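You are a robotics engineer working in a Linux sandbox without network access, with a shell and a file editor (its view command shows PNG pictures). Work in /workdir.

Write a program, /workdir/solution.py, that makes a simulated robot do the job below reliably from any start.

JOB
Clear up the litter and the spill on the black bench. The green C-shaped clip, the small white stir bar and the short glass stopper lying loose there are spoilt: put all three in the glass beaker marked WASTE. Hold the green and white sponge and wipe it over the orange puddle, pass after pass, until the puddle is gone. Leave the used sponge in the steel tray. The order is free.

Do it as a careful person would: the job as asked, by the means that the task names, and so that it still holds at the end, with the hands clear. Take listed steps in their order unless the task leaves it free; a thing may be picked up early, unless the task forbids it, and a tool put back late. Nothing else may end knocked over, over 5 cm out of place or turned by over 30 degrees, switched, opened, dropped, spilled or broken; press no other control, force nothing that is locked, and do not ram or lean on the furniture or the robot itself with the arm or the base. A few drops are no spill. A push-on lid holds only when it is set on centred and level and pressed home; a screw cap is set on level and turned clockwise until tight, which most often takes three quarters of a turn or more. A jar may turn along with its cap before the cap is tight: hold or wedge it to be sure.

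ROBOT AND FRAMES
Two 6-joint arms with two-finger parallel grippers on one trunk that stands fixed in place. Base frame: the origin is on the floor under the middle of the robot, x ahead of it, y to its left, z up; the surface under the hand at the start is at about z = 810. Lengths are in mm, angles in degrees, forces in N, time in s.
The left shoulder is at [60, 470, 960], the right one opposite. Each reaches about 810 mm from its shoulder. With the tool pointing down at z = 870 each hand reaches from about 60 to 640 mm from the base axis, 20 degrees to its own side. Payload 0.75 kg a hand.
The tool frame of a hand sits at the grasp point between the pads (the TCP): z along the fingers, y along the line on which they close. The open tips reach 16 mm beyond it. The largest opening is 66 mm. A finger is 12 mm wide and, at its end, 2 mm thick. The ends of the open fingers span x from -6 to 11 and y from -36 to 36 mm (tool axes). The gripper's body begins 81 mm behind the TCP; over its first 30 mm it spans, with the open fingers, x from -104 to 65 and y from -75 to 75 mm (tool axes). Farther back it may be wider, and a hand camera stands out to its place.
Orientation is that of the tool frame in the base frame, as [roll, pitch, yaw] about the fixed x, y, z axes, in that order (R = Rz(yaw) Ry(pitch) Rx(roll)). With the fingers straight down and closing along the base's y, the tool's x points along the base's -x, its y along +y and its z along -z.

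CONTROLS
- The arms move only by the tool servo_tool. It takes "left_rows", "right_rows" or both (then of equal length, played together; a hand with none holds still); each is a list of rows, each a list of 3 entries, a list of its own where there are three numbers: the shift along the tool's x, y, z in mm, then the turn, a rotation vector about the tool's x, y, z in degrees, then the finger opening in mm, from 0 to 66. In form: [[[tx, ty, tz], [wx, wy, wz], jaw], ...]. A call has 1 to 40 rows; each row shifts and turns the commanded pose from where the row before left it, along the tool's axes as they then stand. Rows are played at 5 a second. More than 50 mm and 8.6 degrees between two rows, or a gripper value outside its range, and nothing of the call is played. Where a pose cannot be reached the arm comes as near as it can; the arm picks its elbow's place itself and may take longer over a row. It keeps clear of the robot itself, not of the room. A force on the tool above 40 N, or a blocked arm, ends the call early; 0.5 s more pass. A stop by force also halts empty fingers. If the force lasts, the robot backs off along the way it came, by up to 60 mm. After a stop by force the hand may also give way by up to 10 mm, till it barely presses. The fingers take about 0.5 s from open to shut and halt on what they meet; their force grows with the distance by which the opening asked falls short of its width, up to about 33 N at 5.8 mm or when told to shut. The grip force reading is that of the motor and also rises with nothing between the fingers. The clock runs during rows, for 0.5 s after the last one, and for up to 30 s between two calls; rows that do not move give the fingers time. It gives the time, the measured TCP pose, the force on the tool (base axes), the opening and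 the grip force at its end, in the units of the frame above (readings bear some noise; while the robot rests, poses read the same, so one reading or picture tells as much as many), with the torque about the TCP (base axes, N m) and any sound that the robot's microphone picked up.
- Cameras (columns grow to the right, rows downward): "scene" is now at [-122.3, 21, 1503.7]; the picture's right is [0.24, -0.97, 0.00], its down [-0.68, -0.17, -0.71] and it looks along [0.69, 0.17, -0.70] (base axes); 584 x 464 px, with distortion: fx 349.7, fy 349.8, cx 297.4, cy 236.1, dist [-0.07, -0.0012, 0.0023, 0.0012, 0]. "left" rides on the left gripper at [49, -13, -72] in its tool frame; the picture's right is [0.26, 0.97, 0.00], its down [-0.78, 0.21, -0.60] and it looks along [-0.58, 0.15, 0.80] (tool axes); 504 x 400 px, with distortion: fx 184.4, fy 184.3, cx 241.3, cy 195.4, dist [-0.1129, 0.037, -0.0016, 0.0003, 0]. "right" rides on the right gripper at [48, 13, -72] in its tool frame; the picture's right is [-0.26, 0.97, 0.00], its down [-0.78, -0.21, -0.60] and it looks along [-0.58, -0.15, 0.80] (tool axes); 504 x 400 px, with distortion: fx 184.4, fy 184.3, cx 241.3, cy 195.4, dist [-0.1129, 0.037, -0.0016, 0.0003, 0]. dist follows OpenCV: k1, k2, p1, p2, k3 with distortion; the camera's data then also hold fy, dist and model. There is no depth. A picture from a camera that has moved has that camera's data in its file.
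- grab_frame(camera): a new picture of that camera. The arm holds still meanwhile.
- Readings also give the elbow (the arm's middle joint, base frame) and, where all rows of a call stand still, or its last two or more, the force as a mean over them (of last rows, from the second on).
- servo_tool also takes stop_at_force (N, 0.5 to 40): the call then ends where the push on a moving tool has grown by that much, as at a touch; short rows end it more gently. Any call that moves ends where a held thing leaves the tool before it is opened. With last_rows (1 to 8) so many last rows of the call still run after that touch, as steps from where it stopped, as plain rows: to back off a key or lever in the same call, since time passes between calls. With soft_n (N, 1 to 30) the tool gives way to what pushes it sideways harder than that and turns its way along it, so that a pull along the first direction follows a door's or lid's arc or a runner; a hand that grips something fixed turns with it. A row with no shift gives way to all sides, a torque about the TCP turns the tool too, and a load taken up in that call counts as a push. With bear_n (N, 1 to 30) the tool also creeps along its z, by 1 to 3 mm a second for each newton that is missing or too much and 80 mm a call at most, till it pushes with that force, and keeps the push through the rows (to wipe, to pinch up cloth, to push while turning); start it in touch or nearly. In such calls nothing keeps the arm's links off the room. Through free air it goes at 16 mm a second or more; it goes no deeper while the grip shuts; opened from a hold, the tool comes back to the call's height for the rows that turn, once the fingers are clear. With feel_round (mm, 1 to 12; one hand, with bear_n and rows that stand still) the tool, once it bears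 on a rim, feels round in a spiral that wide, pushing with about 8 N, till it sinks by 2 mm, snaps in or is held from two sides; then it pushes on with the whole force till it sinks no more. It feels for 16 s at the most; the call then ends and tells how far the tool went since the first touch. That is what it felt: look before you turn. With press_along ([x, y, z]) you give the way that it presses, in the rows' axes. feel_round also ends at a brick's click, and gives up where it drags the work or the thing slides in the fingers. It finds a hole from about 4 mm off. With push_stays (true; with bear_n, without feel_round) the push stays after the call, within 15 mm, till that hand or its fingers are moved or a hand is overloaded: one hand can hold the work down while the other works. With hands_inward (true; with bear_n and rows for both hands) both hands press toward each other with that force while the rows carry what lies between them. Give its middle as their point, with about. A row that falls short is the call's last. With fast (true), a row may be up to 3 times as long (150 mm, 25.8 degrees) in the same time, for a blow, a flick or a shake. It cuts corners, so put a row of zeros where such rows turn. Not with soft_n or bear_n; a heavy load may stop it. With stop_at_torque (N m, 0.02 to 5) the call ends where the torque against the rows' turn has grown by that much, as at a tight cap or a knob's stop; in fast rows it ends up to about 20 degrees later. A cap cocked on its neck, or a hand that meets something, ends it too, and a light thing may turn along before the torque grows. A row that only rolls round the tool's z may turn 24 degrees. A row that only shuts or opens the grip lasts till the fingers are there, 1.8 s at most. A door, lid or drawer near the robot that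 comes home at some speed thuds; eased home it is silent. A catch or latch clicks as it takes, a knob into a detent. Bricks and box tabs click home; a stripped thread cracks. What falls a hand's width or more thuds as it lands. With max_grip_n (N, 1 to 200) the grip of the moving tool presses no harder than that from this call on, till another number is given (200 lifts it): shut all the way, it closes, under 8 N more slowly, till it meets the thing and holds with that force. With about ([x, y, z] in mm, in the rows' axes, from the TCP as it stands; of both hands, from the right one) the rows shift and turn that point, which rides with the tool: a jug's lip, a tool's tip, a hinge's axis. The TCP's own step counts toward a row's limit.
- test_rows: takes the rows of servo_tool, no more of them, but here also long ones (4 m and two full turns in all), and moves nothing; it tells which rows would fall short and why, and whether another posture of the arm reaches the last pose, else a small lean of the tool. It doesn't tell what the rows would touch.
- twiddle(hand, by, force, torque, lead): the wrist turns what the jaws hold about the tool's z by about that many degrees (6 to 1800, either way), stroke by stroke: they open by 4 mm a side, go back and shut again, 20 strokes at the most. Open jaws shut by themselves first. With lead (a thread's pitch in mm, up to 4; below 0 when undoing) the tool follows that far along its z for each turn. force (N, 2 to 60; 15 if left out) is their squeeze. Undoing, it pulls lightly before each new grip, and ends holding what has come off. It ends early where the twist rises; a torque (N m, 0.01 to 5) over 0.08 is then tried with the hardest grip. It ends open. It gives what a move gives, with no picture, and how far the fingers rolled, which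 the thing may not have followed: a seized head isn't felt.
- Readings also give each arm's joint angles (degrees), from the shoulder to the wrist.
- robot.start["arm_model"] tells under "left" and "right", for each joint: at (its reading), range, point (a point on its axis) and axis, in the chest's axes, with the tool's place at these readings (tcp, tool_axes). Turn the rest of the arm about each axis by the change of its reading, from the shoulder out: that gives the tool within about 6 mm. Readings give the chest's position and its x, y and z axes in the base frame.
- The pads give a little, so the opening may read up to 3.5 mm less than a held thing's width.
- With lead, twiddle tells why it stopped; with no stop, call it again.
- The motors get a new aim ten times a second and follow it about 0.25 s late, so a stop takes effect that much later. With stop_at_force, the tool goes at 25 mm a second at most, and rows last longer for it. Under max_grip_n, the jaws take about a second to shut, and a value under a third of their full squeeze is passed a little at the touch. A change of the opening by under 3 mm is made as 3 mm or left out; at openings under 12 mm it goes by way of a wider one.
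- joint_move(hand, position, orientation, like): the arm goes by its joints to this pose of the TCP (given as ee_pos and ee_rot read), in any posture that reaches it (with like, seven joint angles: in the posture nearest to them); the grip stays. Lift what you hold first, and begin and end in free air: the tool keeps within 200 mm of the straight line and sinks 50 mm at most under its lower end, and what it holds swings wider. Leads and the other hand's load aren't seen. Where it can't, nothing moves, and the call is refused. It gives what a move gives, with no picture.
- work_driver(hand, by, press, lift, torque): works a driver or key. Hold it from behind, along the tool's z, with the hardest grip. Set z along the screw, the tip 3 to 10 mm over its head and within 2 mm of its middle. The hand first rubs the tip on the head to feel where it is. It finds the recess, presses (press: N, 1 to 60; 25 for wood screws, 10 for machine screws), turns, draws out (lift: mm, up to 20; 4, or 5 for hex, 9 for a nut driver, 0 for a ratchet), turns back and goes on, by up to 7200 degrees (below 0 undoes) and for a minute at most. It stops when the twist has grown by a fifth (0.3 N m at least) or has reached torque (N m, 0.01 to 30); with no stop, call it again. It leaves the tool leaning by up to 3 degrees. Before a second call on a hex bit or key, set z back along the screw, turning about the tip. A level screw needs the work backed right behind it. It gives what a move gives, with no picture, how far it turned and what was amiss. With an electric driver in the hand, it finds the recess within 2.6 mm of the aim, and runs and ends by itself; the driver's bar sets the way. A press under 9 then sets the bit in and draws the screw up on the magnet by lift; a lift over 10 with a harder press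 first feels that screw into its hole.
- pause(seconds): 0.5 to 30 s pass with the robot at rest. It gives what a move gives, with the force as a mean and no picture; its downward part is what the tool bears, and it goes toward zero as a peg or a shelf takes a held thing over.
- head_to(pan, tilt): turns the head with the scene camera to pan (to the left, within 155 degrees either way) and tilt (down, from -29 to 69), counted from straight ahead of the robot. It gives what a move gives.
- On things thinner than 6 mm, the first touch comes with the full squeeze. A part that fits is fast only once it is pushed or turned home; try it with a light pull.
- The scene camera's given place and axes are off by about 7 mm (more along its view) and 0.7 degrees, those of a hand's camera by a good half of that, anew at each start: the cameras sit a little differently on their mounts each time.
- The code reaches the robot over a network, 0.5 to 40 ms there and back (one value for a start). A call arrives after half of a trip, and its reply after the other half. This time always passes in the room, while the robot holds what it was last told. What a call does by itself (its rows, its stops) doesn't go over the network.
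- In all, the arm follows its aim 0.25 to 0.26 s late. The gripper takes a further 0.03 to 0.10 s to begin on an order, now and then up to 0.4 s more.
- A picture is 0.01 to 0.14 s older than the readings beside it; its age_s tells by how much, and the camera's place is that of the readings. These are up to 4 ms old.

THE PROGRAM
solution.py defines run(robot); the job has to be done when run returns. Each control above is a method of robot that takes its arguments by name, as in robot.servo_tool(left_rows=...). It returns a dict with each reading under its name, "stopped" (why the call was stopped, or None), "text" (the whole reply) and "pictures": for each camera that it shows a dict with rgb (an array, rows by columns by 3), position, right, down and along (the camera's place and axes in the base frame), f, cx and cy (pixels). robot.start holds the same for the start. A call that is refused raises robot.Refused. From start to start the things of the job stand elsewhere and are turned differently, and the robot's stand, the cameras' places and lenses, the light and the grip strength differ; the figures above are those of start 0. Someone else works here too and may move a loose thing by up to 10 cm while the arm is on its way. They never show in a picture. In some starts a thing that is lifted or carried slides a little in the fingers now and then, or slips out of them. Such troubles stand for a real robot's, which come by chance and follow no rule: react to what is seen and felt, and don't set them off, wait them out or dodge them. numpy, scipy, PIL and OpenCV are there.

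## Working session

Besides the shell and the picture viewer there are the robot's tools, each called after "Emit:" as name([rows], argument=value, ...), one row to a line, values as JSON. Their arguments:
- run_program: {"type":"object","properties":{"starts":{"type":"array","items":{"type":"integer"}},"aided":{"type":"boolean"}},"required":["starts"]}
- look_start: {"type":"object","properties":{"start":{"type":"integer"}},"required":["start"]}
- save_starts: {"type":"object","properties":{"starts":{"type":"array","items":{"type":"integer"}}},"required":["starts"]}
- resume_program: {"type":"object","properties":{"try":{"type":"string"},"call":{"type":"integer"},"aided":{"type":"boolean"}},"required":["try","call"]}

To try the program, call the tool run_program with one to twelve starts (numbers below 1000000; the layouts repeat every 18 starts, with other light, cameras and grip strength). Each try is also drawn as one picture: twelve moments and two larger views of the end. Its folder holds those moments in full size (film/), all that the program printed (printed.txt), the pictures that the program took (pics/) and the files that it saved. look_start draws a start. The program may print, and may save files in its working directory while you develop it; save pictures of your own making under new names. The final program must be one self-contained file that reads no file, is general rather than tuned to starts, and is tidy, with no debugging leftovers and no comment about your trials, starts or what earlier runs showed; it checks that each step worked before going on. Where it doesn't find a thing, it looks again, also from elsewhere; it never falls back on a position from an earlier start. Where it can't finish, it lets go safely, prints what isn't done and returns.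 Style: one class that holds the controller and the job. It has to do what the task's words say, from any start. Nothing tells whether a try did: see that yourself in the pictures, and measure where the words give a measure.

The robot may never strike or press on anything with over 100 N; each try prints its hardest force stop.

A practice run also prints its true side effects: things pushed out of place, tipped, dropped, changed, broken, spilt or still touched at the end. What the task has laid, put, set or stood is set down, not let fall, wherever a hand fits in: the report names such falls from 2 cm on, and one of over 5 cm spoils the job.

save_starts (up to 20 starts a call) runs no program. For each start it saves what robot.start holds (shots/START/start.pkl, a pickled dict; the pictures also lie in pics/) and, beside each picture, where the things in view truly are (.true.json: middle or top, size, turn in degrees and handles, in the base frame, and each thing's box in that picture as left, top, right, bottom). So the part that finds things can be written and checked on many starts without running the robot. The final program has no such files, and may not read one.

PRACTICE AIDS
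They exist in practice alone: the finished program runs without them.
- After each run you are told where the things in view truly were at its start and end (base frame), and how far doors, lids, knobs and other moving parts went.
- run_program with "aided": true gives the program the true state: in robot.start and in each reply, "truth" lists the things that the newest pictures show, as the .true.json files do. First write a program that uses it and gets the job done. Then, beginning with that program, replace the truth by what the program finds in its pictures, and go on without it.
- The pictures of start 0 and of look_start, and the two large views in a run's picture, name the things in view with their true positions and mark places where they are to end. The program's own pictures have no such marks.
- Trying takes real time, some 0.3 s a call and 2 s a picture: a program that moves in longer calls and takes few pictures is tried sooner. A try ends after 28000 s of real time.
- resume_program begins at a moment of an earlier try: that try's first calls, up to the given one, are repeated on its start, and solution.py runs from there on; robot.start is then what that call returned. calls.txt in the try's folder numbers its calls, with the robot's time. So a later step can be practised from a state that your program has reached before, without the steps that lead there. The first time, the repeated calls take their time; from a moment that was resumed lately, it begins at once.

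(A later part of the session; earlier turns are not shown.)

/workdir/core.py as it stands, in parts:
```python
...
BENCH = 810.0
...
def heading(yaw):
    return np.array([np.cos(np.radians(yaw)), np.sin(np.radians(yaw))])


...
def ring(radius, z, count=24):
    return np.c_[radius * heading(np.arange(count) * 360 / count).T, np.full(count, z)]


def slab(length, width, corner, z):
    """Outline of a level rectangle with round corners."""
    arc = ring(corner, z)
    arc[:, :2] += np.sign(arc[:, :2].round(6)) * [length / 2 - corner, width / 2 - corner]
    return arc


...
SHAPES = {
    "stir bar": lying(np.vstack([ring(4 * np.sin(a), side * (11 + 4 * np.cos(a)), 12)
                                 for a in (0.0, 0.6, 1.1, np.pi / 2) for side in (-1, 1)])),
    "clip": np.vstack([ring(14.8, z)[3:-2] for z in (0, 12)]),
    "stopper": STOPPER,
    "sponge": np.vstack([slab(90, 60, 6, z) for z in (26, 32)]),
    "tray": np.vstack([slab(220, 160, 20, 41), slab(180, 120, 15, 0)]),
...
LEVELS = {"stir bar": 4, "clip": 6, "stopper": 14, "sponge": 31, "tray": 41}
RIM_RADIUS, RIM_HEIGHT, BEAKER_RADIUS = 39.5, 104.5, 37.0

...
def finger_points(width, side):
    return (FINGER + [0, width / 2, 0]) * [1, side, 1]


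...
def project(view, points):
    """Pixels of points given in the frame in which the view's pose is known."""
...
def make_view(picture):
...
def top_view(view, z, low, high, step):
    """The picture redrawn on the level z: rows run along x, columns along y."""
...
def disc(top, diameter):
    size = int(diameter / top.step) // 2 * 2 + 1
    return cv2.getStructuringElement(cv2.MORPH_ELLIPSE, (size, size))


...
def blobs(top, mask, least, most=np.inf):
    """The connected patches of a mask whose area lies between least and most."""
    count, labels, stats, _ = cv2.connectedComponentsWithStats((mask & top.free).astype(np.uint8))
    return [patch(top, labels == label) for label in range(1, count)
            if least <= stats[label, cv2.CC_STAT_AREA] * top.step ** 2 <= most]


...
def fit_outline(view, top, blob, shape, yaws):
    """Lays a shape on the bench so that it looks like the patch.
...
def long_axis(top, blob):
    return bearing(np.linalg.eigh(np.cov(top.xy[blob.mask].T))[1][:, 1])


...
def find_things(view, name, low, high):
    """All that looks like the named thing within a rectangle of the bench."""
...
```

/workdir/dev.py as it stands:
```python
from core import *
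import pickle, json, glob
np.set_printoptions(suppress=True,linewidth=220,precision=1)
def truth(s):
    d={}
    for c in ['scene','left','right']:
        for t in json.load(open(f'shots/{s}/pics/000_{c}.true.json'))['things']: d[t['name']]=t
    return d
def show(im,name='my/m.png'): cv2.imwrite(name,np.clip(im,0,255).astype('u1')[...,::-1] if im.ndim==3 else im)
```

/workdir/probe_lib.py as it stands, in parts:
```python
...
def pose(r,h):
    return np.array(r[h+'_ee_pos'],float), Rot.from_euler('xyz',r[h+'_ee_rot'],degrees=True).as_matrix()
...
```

View /workdir/my/m.png

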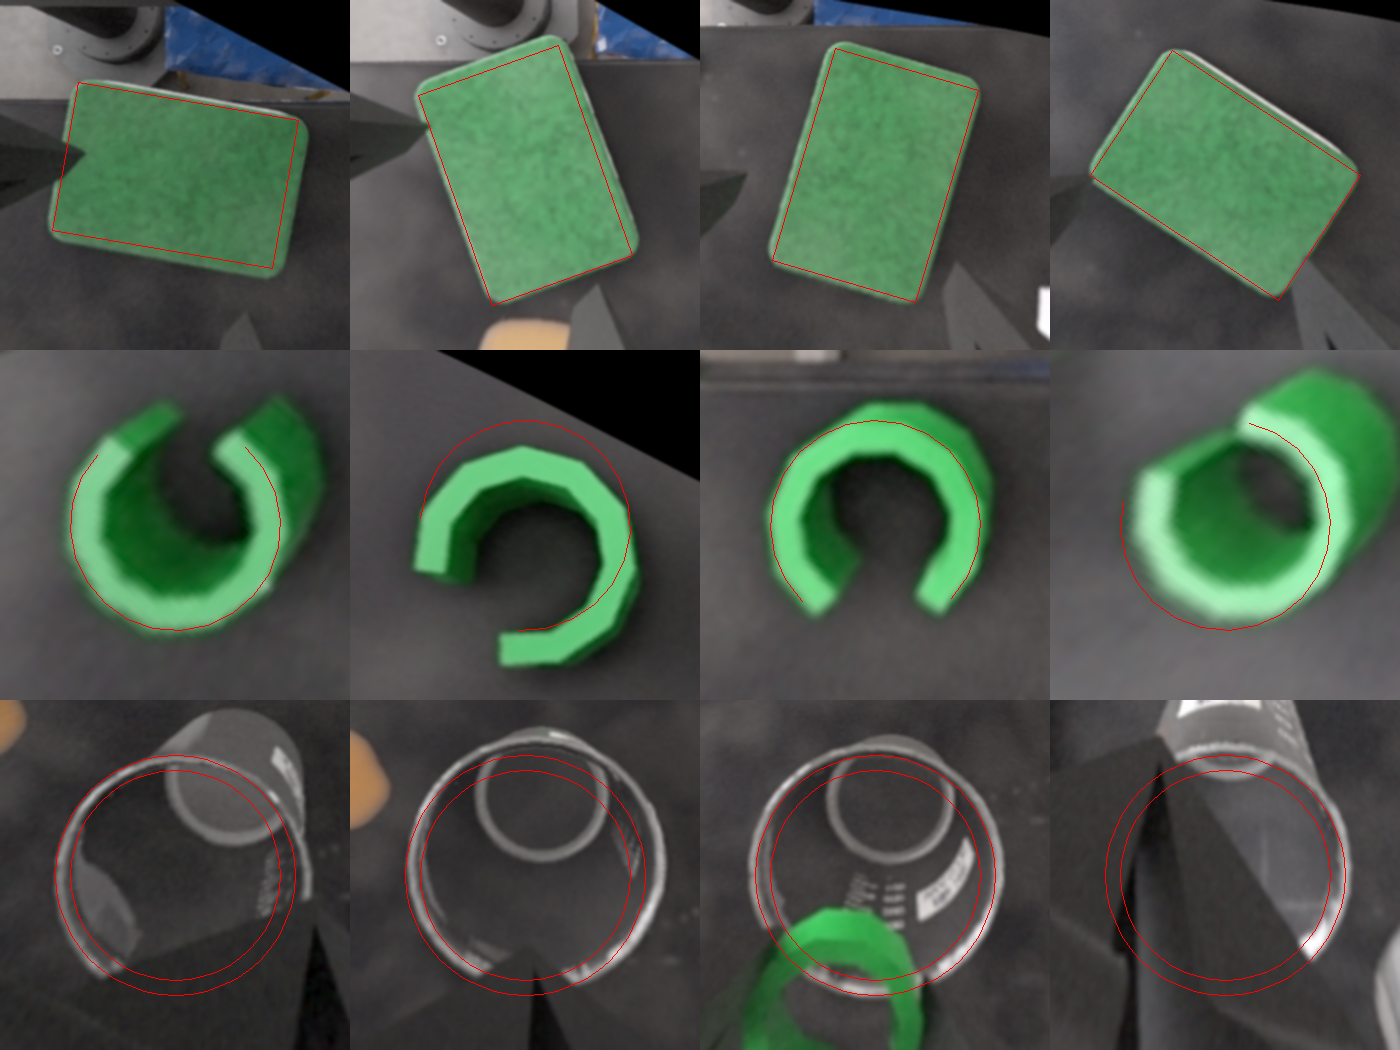

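```bash
cd /workdir; python3 - <<'E'
from dev import *
from probe_lib import pose
import itertools
log=pickle.load(open('runs/004_start0/log.pkl','rb'))
pics=[(r['pictures']['scene'],r['reading']) for tag,r,c in log if tag=='pic' and c=='scene']
outs=[]
boxes=[((-22,30),(-75,75),(-111,-81)),((-104,-40),(-25,25),(-165,-105)),((-40,35),(-32,32),(-230,-111))]
for p,rd in pics:
    t,R=pose(rd,'left');v=make_view(p)
    im=cv2.resize(((p['rgb'][150:464,60:420]/255.)**.55*255).astype('u1'),None,fx=1.7,fy=1.7,interpolation=cv2.INTER_CUBIC)
    P=lambda X:((project(v,np.array(X,float)@R.T+t)-[60,150])*1.7).astype(np.int32)
    for b,col in zip(boxes,[(255,0,0),(0,200,0),(0,100,255)]):
        C=list(itertools.product(*b))
        for a,c in itertools.combinations(C,2):
            if sum(x!=y for x,y in zip(a,c))==1: cv2.polylines(im,[P([a,c])],False,col)
    for s in(-1,1): cv2.polylines(im,[cv2.convexHull(P(finger_points(20,s)))],True,(255,255,0))
    cv2.circle(im,tuple(P([[49,-13,-72]])[0].tolist()),4,(255,0,255),-1)
    outs.append(im)
show(np.hstack(outs))
E
```

```text
(no output)
```

View /workdir/my/m.png

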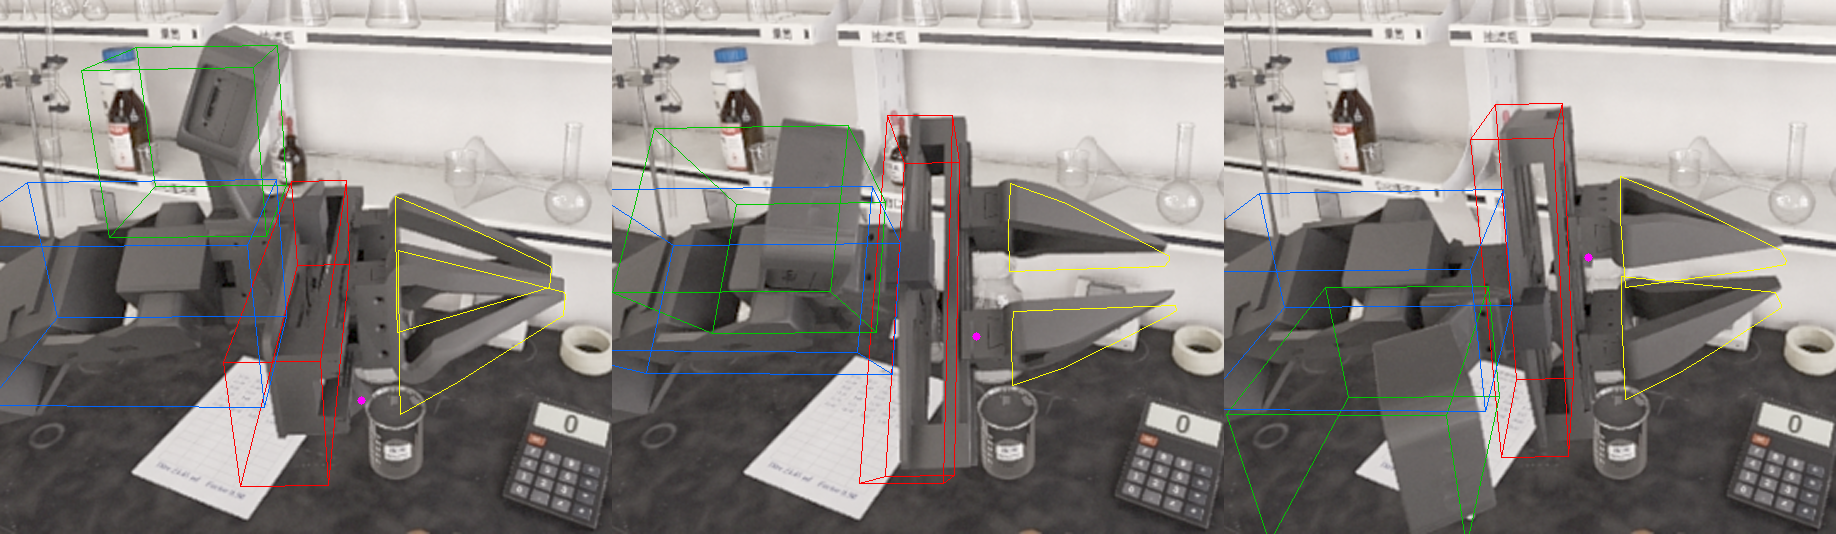

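```bash
cd /workdir; python3 - <<'E'
s=open('core.py').read()
s=s.replace('ring(14.8, z)[3:-2]','ring(15.2, z)[3:-2]').replace('slab(90, 60, 6, z)','slab(92.5, 62.5, 6, z)')
s=s.replace('RIM_RADIUS, RIM_HEIGHT, BEAKER_RADIUS = 39.5, 104.5, 37.0','RIM_RADIUS, RIM_HEIGHT, BEAKER_RADIUS = 41.0, 105.0, 36.0')
s+='''

def find_tray(view, low, high):
    top = top_view(view, BENCH + LEVELS["tray"], low, high, 1.6)
    white = top.rgb.min(2)
    bright = (white > 35 + 2 * np.percentile(white[top.free], 25)).astype(np.uint8)
    bright = cv2.morphologyEx(bright, cv2.MORPH_OPEN, disc(top, 6)) > 0
    found = [fit_outline(view, top, blob, SHAPES["tray"], [long_axis(top, blob)])
             for blob in blobs(top, bright, 12000, 50000)]
    return [fit for fit in found if fit]


def ridges(top, width):
    """How far thin bright lines stand out, from 0 to 1."""
    grey = top.rgb.min(2)
    under = cv2.morphologyEx(grey, cv2.MORPH_OPEN, disc(top, width))
    return np.clip((grey - under) / (14 + 0.35 * under), 0, 1) * top.free


def circle_score(top, lines, radius, width):
    """For every point, how much of a circle round it is drawn in the lines."""
    span = np.arange(-int((radius + 3 * width) / top.step), int((radius + 3 * width) / top.step) + 1)
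    off = np.hypot(*np.meshgrid(span, span)) * top.step - radius
    on, beside = (np.abs(off) < width / 2) * 1.0, (np.abs(off - 1.8 * width) < width / 2) * 1.0
    kernel = (on / on.sum() - beside / beside.sum()).astype(np.float32)
    return cv2.filter2D(lines, -1, kernel, borderType=cv2.BORDER_CONSTANT)


def fit_rim(top, lines, xy, width):
    """Fits a circle to the brightest line near the rim that is expected round xy."""
    ways = heading(np.arange(72) * 5.0).T
    circle = np.r_[xy, RIM_RADIUS]
    for span in (2 * width, width):
        radii = circle[2] + np.arange(-span, span, 0.25)
        points = circle[:2] + ways[:, None] * radii[:, None]
        cells = np.moveaxis((points - top.xy[0, 0]) / top.step, -1, 0)
        grey = map_coordinates(top.rgb.min(2), cells, order=1)
        best = (np.arange(len(ways)), (grey * np.hanning(len(radii)) ** 0.3).argmax(1))
        drawn = map_coordinates(lines, cells, order=1)[best] > 0.4
        if drawn.sum() < 12:
            return None
        rim = points[best][drawn]
        fit = least_squares(lambda c: np.r_[np.linalg.norm(rim - c[:2], axis=1) - c[2], c[2] - RIM_RADIUS],
                            circle, loss="cauchy", f_scale=0.3 * width)
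        circle = fit.x
    share = float((np.abs(fit.fun[:-1]) < 0.5 * width).sum() / len(ways))
    return SimpleNamespace(xy=circle[:2], yaw=0.0, grown=circle[2] - RIM_RADIUS, share=share)


def find_beaker(view, low, high):
    """Places that show a bright rim above a round foot, the likeliest first."""
    middle = np.r_[(np.asarray(low) + high) / 2, BENCH + RIM_HEIGHT]
    grain = np.linalg.norm(middle - view.position) / view.focal[0]
    step, width = float(np.clip(0.6 * grain, 0.7, 1.5)), 2.5 + 0.8 * grain
    low, high = np.asarray(low) - 55, np.asarray(high) + 55
    foot, rim = (top_view(view, BENCH + z, low, high, step) for z in (2, RIM_HEIGHT))
    lines = ridges(rim, 5 + 3 * grain)
    score = (circle_score(rim, lines, RIM_RADIUS, width)
             + 0.6 * circle_score(foot, ridges(foot, 8 + 4 * grain), BEAKER_RADIUS - 2, 1.5 * width))
    found = []
    for _ in range(3):
        peak = np.unravel_index(score.argmax(), score.shape)
        fit = fit_rim(rim, lines, rim.xy[peak], width)
        if fit:
            fit.score, fit.grain = float(score[peak]), grain
            found.append(fit)
        score[np.linalg.norm(rim.xy - rim.xy[peak], axis=2) < 30] = -1
    return found
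'''
open('core.py','w').write(s)
E
cat > t_scene.py <<'E'
from dev import *
import time,sys
N={'joint clip':'clip','stir bar':'stir bar','glass stopper':'stopper','sponge':'sponge'}
stat={}
for s in range(38):
    st=pickle.load(open(f'shots/{s}/start.pkl','rb'));T=truth(s)
    v=make_view(st['pictures']['scene'])
    for n,m in list(N.items())+[('steel tray','tray'),('waste beaker','beaker')]:
        c=np.array(T[n].get('centre',T[n].get('top'))[:2]);t0=time.time()
        if m=='tray':F=find_tray(v,(150,-450),(650,250))
        elif m=='beaker':F=find_beaker(v,(260,0),(720,550))
        else:F=find_things(v,m,(200,-300),(700,600))
        d=stat.setdefault(m,dict(ok=[],bad=[],miss=[],t=0));d['t']+=(time.time()-t0)/38
        hit=False
        for f in F:
            e=np.linalg.norm(f.xy-c)
            row=[s,e,f.grown]+([f.score,f.share] if m=='beaker' else [f.misfit,f.area])+[getattr(f,'peak',0),*f.xy]
            if e<32 and not hit: d['ok'].append(row);hit=True
            else:d['bad'].append(row)
        if not hit:d['miss'].append(s)
np.set_printoptions(precision=2)
for m,d in stat.items():
    o=np.array(d['ok']);print(m,'miss',d['miss'],'t',round(d['t'],2),'false',len(d['bad']));print('  min',o.min(0)[1:6],'med',np.median(o,0)[1:6],'max',o.max(0)[1:6])
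    b=np.array(d['bad'])
    if len(b):
        key=-b[:,3] if m=='beaker' else np.abs(b[:,2]-np.median(o[:,2]))/2+b[:,3]
        print(b[np.argsort(key)[:4]])
        if m=='beaker':print(o[np.argsort(o[:,3])[:4]])
E
python3 t_scene.py
```

```text
clip miss [] t 0.02 false 0
  min [  2.57   1.26   0.31 814.08   0.  ] med [  9.32   2.19   0.53 916.45   0.  ] max [  23.35    2.94    1.07 1090.56    0.  ]
stir bar miss [] t 0.17 false 872
  min [  1.53   0.29   0.15 256.43 117.68] med [ 10.28   0.88   0.3  309.07 165.84] max [ 24.05   1.45   0.37 371.2  204.52]
[[  5.   327.7    1.03   0.26 225.81 154.72 694.2   72.19]
 [ 14.   109.38   0.65   0.3  112.51  27.17 196.62 256.29]
 [ 33.   279.76   0.87   0.42 374.79  24.8  219.53 254.23]
 [ 14.   209.15   0.52   0.25 102.28  43.58 196.39 -16.61]]
stopper miss [] t 0.19 false 879
  min [   0.95    0.91    0.33 1136.28   56.27] med [   9.01    1.78    0.52 1318.6    77.26] max [  25.67    2.98    0.79 1624.36  113.52]
[[   5.    423.17    0.45    0.75 1696.01  170.    683.54    2.21]
 [  20.    162.38    0.1     0.64  217.6    49.81  192.25   -2.08]
 [  19.    254.91    0.28    1.1  1359.67  160.83  677.35   61.95]
 [  13.    428.33   -0.39    0.77 1606.16  140.11  674.58  -26.72]]
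sponge miss [] t 0.02 false 0
  min [   0.8    -0.82    0.36 5986.21    0.  ] med [   9.38    0.25    0.67 6297.26    0.  ] max [  25.61    1.05    1.08 6574.08    0.  ]
tray miss [] t 0.03 false 54
  min [    2.11     3.53     0.59 33820.16     0.  ] med [   10.3      7.58     1.07 36505.6      0.  ] max [   26.61    10.55     1.71 38289.92     0.  ]
[[   32.     446.64    -7.91     3.66 16719.36     0.     608.59  -427.6 ]
 [   17.     310.78   -18.55     2.15 18734.08     0.     589.63  -224.77]
 [   32.     335.36   -18.69     2.11 15193.6      0.     620.14  -214.69]
 [   10.     308.31   -18.89     2.07 18700.8      0.     594.22  -206.8 ]]
beaker miss [] t 0.11 false 50
  min [ 2.1  -1.25  0.42  0.38  0.  ] med [10.35  0.22  0.86  0.83  0.  ] max [31.43  1.22  1.06  1.    0.  ]
[[ 19.   306.23   0.07   0.31   0.25   0.   251.99  95.27]
 [ 37.   308.04   0.18   0.29   0.28   0.   255.44  90.37]
 [ 14.   281.14   1.5    0.29   0.29   0.   440.1   58.7 ]
 [ 33.   369.63   1.38   0.28   0.32   0.   241.88 227.59]]
[[ 15.    11.91   0.83   0.42   0.38   0.   602.44 352.33]
 [ 35.    13.41  -1.25   0.57   0.47   0.   481.12 379.17]
 [ 33.     3.81  -0.33   0.62   0.57   0.   593.28 345.95]
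 [ 37.     4.02   0.53   0.65   0.53   0.   437.71 340.3 ]]
```

```bash
cd /workdir && ls && cat core.py
```

```text
ana.py
core.py
dev.py
errfit.py
errmodel.py
fingerfit.py
log.txt
mont.py
my
p2.py
p3.py
p4.py
pics
pnp0.py
probe_lib.py
runs
shapes.py
shots
solution.py
start0
t_scene.py
tools_sum.py
"""Clears three bits of litter into the waste beaker, wipes up the puddle and
leaves the sponge in the steel tray. Lengths are in mm, angles in degrees."""
from types import SimpleNamespace

import cv2
import numpy as np
from scipy.ndimage import gaussian_filter, map_coordinates
from scipy.optimize import least_squares
from scipy.spatial.transform import Rotation

BENCH = 810.0
UP = np.array([0.0, 0.0, 1.0])
TIP = np.array([2.0, 0.0, 16.0])        # between the finger ends, in the tool frame
OPEN = 66.0


# ---------------------------------------------------------------- geometry

def turn(vector):
    """Rotation matrix of a rotation vector in degrees."""
    return Rotation.from_rotvec(np.asarray(vector, float), degrees=True).as_matrix()


def heading(yaw):
    return np.array([np.cos(np.radians(yaw)), np.sin(np.radians(yaw))])


def bearing(vector):
    return float(np.degrees(np.arctan2(vector[1], vector[0])))


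def wrap(angle, period=360.0):
    return (angle + period / 2) % period - period / 2


def ring(radius, z, count=24):
    return np.c_[radius * heading(np.arange(count) * 360 / count).T, np.full(count, z)]


def slab(length, width, corner, z):
    """Outline of a level rectangle with round corners."""
    arc = ring(corner, z)
    arc[:, :2] += np.sign(arc[:, :2].round(6)) * [length / 2 - corner, width / 2 - corner]
    return arc


def placed(points, xy, yaw):
    """Points of a thing that rests on the bench at xy, turned by yaw."""
    return points @ turn(UP * yaw).T + [xy[0], xy[1], BENCH]


def lying(points, tilt=90.0):
    """An upright shape laid down along its x axis."""
    points = points @ turn([0, tilt, 0]).T
    return points - [(points[:, 0].min() + points[:, 0].max()) / 2, 0, points[:, 2].min()]


STOPPER = np.vstack([ring(15.7, 1), ring(15.7, 6), ring(10, 36)])
SHAPES = {
    "stir bar": lying(np.vstack([ring(4 * np.sin(a), side * (11 + 4 * np.cos(a)), 12)
                                 for a in (0.0, 0.6, 1.1, np.pi / 2) for side in (-1, 1)])),
    "clip": np.vstack([ring(15.2, z)[3:-2] for z in (0, 12)]),
    "stopper": STOPPER,
    "sponge": np.vstack([slab(92.5, 62.5, 6, z) for z in (26, 32)]),
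    "tray": np.vstack([slab(220, 160, 20, 41), slab(180, 120, 15, 0)]),
}
LEVELS = {"stir bar": 4, "clip": 6, "stopper": 14, "sponge": 31, "tray": 41}
RIM_RADIUS, RIM_HEIGHT, BEAKER_RADIUS = 41.0, 105.0, 36.0

# Edges of a finger that the hand camera sees against the background: (x, y from
# the finger's face, z) at either end, and the number of points taken along it.
FINGER_EDGES = [((-23.3, 5.7, -42), (-2.8, 0.1, 16), 14),
                ((-2.8, 0.1, 16), (7.1, 0.1, 16), 4),
                ((7.1, 1.6, 16), (12.7, 14.1, -12), 9)]
FINGER = np.array([(x, y, z) for z, xs, ys in [(16, (-3, 7), (0, 2)), (2, (-8, 11), (1, 8)),
                                               (-12, (-13, 15), (3, 14)), (-32, (-20, 24), (4, 22)),
                                               (-55, (-28, 34), (6, 28))]
                   for x in xs for y in ys], float)


def finger_points(width, side):
    return (FINGER + [0, width / 2, 0]) * [1, side, 1]


# ---------------------------------------------------------------- pictures

def project(view, points):
    """Pixels of points given in the frame in which the view's pose is known."""
    local = (np.asarray(points, float) - view.position) @ view.axes
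    depth = np.maximum(local[..., 2], 1e-3)
    x, y = local[..., 0] / depth, local[..., 1] / depth
    k1, k2, p1, p2, k3 = view.dist
    r2 = x * x + y * y
    near = np.minimum(r2, 4.0)
    gain = 1 + near * (k1 + near * (k2 + near * k3))
    x, y = (x * gain + 2 * p1 * x * y * (r2 < 4) + p2 * (r2 + 2 * x * x) * (r2 < 4),
            y * gain + p1 * (r2 + 2 * y * y) * (r2 < 4) + 2 * p2 * x * y * (r2 < 4))
    return np.stack([x * view.focal[0] + view.centre[0], y * view.focal[1] + view.centre[1]], -1)


def cast(view, points, z):
    """Where the camera's rays through the points meet the level z."""
    rays = np.asarray(points, float) - view.position
    return view.position[:2] + rays[..., :2] * (z - view.position[2]) / rays[..., 2:]


def make_view(picture):
    rgb = np.ascontiguousarray(picture["rgb"], np.uint8)
    axes = np.array([picture["right"], picture["down"], picture["along"]], float).T
    free = np.zeros(rgb.shape[:2], np.uint8)
    free[2:-2, 2:-2] = 1
    return SimpleNamespace(rgb=rgb, free=free, position=np.array(picture["position"], float),
                           axes=Rotation.from_matrix(axes).as_matrix(),
                           focal=(picture["f"], picture.get("fy", picture["f"])),
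                           centre=(picture["cx"], picture["cy"]),
                           dist=np.array(picture.get("dist", np.zeros(5)), float))


def top_view(view, z, low, high, step):
    """The picture redrawn on the level z: rows run along x, columns along y."""
    xs, ys = (np.arange(low[i], high[i], step) for i in (0, 1))
    grid = np.stack(np.meshgrid(xs, ys, [z], indexing="ij"), -1)[:, :, 0]
    pixels = np.clip(project(view, grid), -9, 9999).astype(np.float32)
    rgb = cv2.remap(view.rgb, pixels, None, cv2.INTER_LINEAR).astype(np.float32)
    free = cv2.remap(view.free, pixels, None, cv2.INTER_NEAREST)
    fringe = cv2.erode(free, np.ones((7, 7), np.uint8), borderValue=0) == 0
    return SimpleNamespace(rgb=cv2.GaussianBlur(rgb, (0, 0), 0.9), free=free > 0, fringe=fringe,
                           xy=grid[..., :2], step=step, z=z)


def disc(top, diameter):
    size = int(diameter / top.step) // 2 * 2 + 1
    return cv2.getStructuringElement(cv2.MORPH_ELLIPSE, (size, size))


def patch(top, mask):
    """Size, middle and outline of a mask, and where the outline borders on the unseen."""
    edge = mask & ~(cv2.erode(mask.astype(np.uint8), np.ones((3, 3), np.uint8), borderValue=0) > 0)
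    return SimpleNamespace(mask=mask, area=mask.sum() * top.step ** 2, middle=top.xy[mask].mean(0),
                           outline=top.xy[edge], cut=top.fringe[edge])


def blobs(top, mask, least, most=np.inf):
    """The connected patches of a mask whose area lies between least and most."""
    count, labels, stats, _ = cv2.connectedComponentsWithStats((mask & top.free).astype(np.uint8))
    return [patch(top, labels == label) for label in range(1, count)
            if least <= stats[label, cv2.CC_STAT_AREA] * top.step ** 2 <= most]


def grow(top, mask, by):
    return cv2.dilate(mask.astype(np.uint8), disc(top, 2 * by)) > 0


def close_gaps(top, mask, width):
    return cv2.morphologyEx(mask.astype(np.uint8), cv2.MORPH_CLOSE, disc(top, width)) > 0


def greenness(top):
    red, green, blue = cv2.split(top.rgb)
    excess = green - np.maximum(red, blue)
    return np.where(excess > 6 + 0.12 * green, excess, 0)


def orangeness(top):
    red, green, blue = cv2.split(top.rgb)
    excess = red - blue
    return np.where((excess > 12 + 0.22 * red) & (red > 1.08 * green) & (green > blue), excess, 0)


def bench_level(top, values):
    """What the values are on the bare bench under every point, things taken out."""
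    if not top.free.any():
        return values
    usual = np.percentile(values[top.free], 40)
    level = np.full_like(values, usual)
    bare = top.free & (values < 2.2 * usual + 10)
    for _ in range(3):
        weight = cv2.GaussianBlur(bare.astype(np.float32), (0, 0), 12 / top.step)
        level = (cv2.GaussianBlur(values * bare, (0, 0), 12 / top.step) + 0.02 * usual) / (weight + 0.02)
        bare = top.free & (values < 1.3 * level + 6)
    return level


def paleness(top):
    """By how much every point is whiter than the bench or the puddle under it."""
    white = top.rgb.min(2)
    level = bench_level(top, white)
    orange = orangeness(top) > 0
    if orange.sum() * top.step ** 2 > 50:
        level = np.where(grow(top, orange, 2 * top.step), np.maximum(level, np.median(white[orange])), level)
    pale = white - level
    return np.where((pale > 7 + 0.25 * level) & ~grow(top, greenness(top) > 0, 2 * top.step), pale, 0)


def trimmed(top, blob, strength, share):
    """The patch without its faint fringe, so that blur does not make it larger."""
    strong = blob.mask & (strength > share * np.percentile(strength[blob.mask], 85))
    return patch(top, strong)


def fit_outline(view, top, blob, shape, yaws):
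    """Lays a shape on the bench so that it looks like the patch.

    Both are compared by how far they reach in 48 directions. Gives the place,
    the turn, by how much the patch is larger, and the remaining misfit."""
    ways = heading(np.arange(48) * 7.5)
    reach = blob.outline @ ways
    seen = ~(blob.cut[:, None] & (reach > reach.max(0) - top.step)).any(0)
    if seen.sum() < 20:
        return None
    reach = reach.max(0) + top.step / 2

    def misfit(guess):
        drawn = cast(view, placed(shape, guess[:2], guess[2]), top.z)
        return ((drawn @ ways).max(0) + guess[3] - reach)[seen]

    def residual(guess):
        return np.r_[misfit(guess), guess[3] * (0.2 if seen.all() else 2.0), 1e-4 * guess[2]]

    best = min((least_squares(residual, [*blob.middle, yaw, 0.0], loss="soft_l1", max_nfev=25)
                for yaw in yaws), key=lambda fit: fit.cost).x
    return SimpleNamespace(xy=best[:2], yaw=best[2], grown=best[3], whole=bool(seen.all()),
                           misfit=float(np.sqrt(np.mean(misfit(best) ** 2))), area=blob.area)


def long_axis(top, blob):
    return bearing(np.linalg.eigh(np.cov(top.xy[blob.mask].T))[1][:, 1])


def gap_side(top, blob):
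    """The way in which the clip's opening faces."""
    points = top.xy[blob.mask]
    return bearing((points.min(0) + points.max(0)) / 2 - points.mean(0))


def find_things(view, name, low, high):
    """All that looks like the named thing within a rectangle of the bench."""
    middle = np.r_[(np.asarray(low) + high) / 2, BENCH]
    grain = np.linalg.norm(middle - view.position) / view.focal[0]
    top = top_view(view, BENCH + LEVELS[name], low, high, float(np.clip(0.55 * grain, 0.4, 1.6)))
    found = []
    if name in ("sponge", "clip"):
        strength = greenness(top)
        for blob in blobs(top, close_gaps(top, strength > 0, 3), 60):
            if (blob.area > 1800) == (name == "sponge"):
                blob = trimmed(top, blob, strength, 0.4)
                yaw = long_axis(top, blob) if name == "sponge" else gap_side(top, blob)
                found.append(fit_outline(view, top, blob, SHAPES[name], [yaw]))
    else:
        strength = paleness(top)
        for blob in blobs(top, close_gaps(top, strength > 0, 4), 100, 2500):
            peak = np.percentile(strength[blob.mask], 85)
            blob = trimmed(top, blob, strength, 0.45 if name == "stir bar" else 0.15)
            fit = fit_outline(view, top, blob, SHAPES[name], [long_axis(top, blob)])
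            if fit:
                fit.peak = peak
            found.append(fit)
    for fit in found:
        if fit:
            fit.grain = grain
    return [fit for fit in found if fit]


def find_puddle(view, low, high):
    middle = np.r_[(np.asarray(low) + high) / 2, BENCH]
    grain = np.linalg.norm(middle - view.position) / view.focal[0]
    top = top_view(view, BENCH + 0.5, low, high, float(np.clip(0.55 * grain, 0.5, 1.6)))
    strength = orangeness(top)
    return [trimmed(top, blob, strength, 0.5) for blob in blobs(top, strength > 0, 20)]


def find_tray(view, low, high):
    top = top_view(view, BENCH + LEVELS["tray"], low, high, 1.6)
    white = top.rgb.min(2)
    bright = (white > 35 + 2 * np.percentile(white[top.free], 25)).astype(np.uint8)
    bright = cv2.morphologyEx(bright, cv2.MORPH_OPEN, disc(top, 6)) > 0
    found = [fit_outline(view, top, blob, SHAPES["tray"], [long_axis(top, blob)])
             for blob in blobs(top, bright, 12000, 50000)]
    return [fit for fit in found if fit]


def ridges(top, width):
    """How far thin bright lines stand out, from 0 to 1."""
    grey = top.rgb.min(2)
    under = cv2.morphologyEx(grey, cv2.MORPH_OPEN, disc(top, width))
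    return np.clip((grey - under) / (14 + 0.35 * under), 0, 1) * top.free


def circle_score(top, lines, radius, width):
    """For every point, how much of a circle round it is drawn in the lines."""
    span = np.arange(-int((radius + 3 * width) / top.step), int((radius + 3 * width) / top.step) + 1)
    off = np.hypot(*np.meshgrid(span, span)) * top.step - radius
    on, beside = (np.abs(off) < width / 2) * 1.0, (np.abs(off - 1.8 * width) < width / 2) * 1.0
    kernel = (on / on.sum() - beside / beside.sum()).astype(np.float32)
    return cv2.filter2D(lines, -1, kernel, borderType=cv2.BORDER_CONSTANT)


def fit_rim(top, lines, xy, width):
    """Fits a circle to the brightest line near the rim that is expected round xy."""
    ways = heading(np.arange(72) * 5.0).T
    circle = np.r_[xy, RIM_RADIUS]
    for span in (2 * width, width):
        radii = circle[2] + np.arange(-span, span, 0.25)
        points = circle[:2] + ways[:, None] * radii[:, None]
        cells = np.moveaxis((points - top.xy[0, 0]) / top.step, -1, 0)
        grey = map_coordinates(top.rgb.min(2), cells, order=1)
        best = (np.arange(len(ways)), (grey * np.hanning(len(radii)) ** 0.3).argmax(1))
        drawn = map_coordinates(lines, cells, order=1)[best] > 0.4
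        if drawn.sum() < 12:
            return None
        rim = points[best][drawn]
        fit = least_squares(lambda c: np.r_[np.linalg.norm(rim - c[:2], axis=1) - c[2], c[2] - RIM_RADIUS],
                            circle, loss="cauchy", f_scale=0.3 * width)
        circle = fit.x
    share = float((np.abs(fit.fun[:-1]) < 0.5 * width).sum() / len(ways))
    return SimpleNamespace(xy=circle[:2], yaw=0.0, grown=circle[2] - RIM_RADIUS, share=share)


def find_beaker(view, low, high):
    """Places that show a bright rim above a round foot, the likeliest first."""
    middle = np.r_[(np.asarray(low) + high) / 2, BENCH + RIM_HEIGHT]
    grain = np.linalg.norm(middle - view.position) / view.focal[0]
    step, width = float(np.clip(0.6 * grain, 0.7, 1.5)), 2.5 + 0.8 * grain
    low, high = np.asarray(low) - 55, np.asarray(high) + 55
    foot, rim = (top_view(view, BENCH + z, low, high, step) for z in (2, RIM_HEIGHT))
    lines = ridges(rim, 5 + 3 * grain)
    score = (circle_score(rim, lines, RIM_RADIUS, width)
             + 0.6 * circle_score(foot, ridges(foot, 8 + 4 * grain), BEAKER_RADIUS - 2, 1.5 * width))
    found = []
    for _ in range(3):
        peak = np.unravel_index(score.argmax(), score.shape)
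        fit = fit_rim(rim, lines, rim.xy[peak], width)
        if fit:
            fit.score, fit.grain = float(score[peak]), grain
            found.append(fit)
        score[np.linalg.norm(rim.xy - rim.xy[peak], axis=2) < 30] = -1
    return found
```

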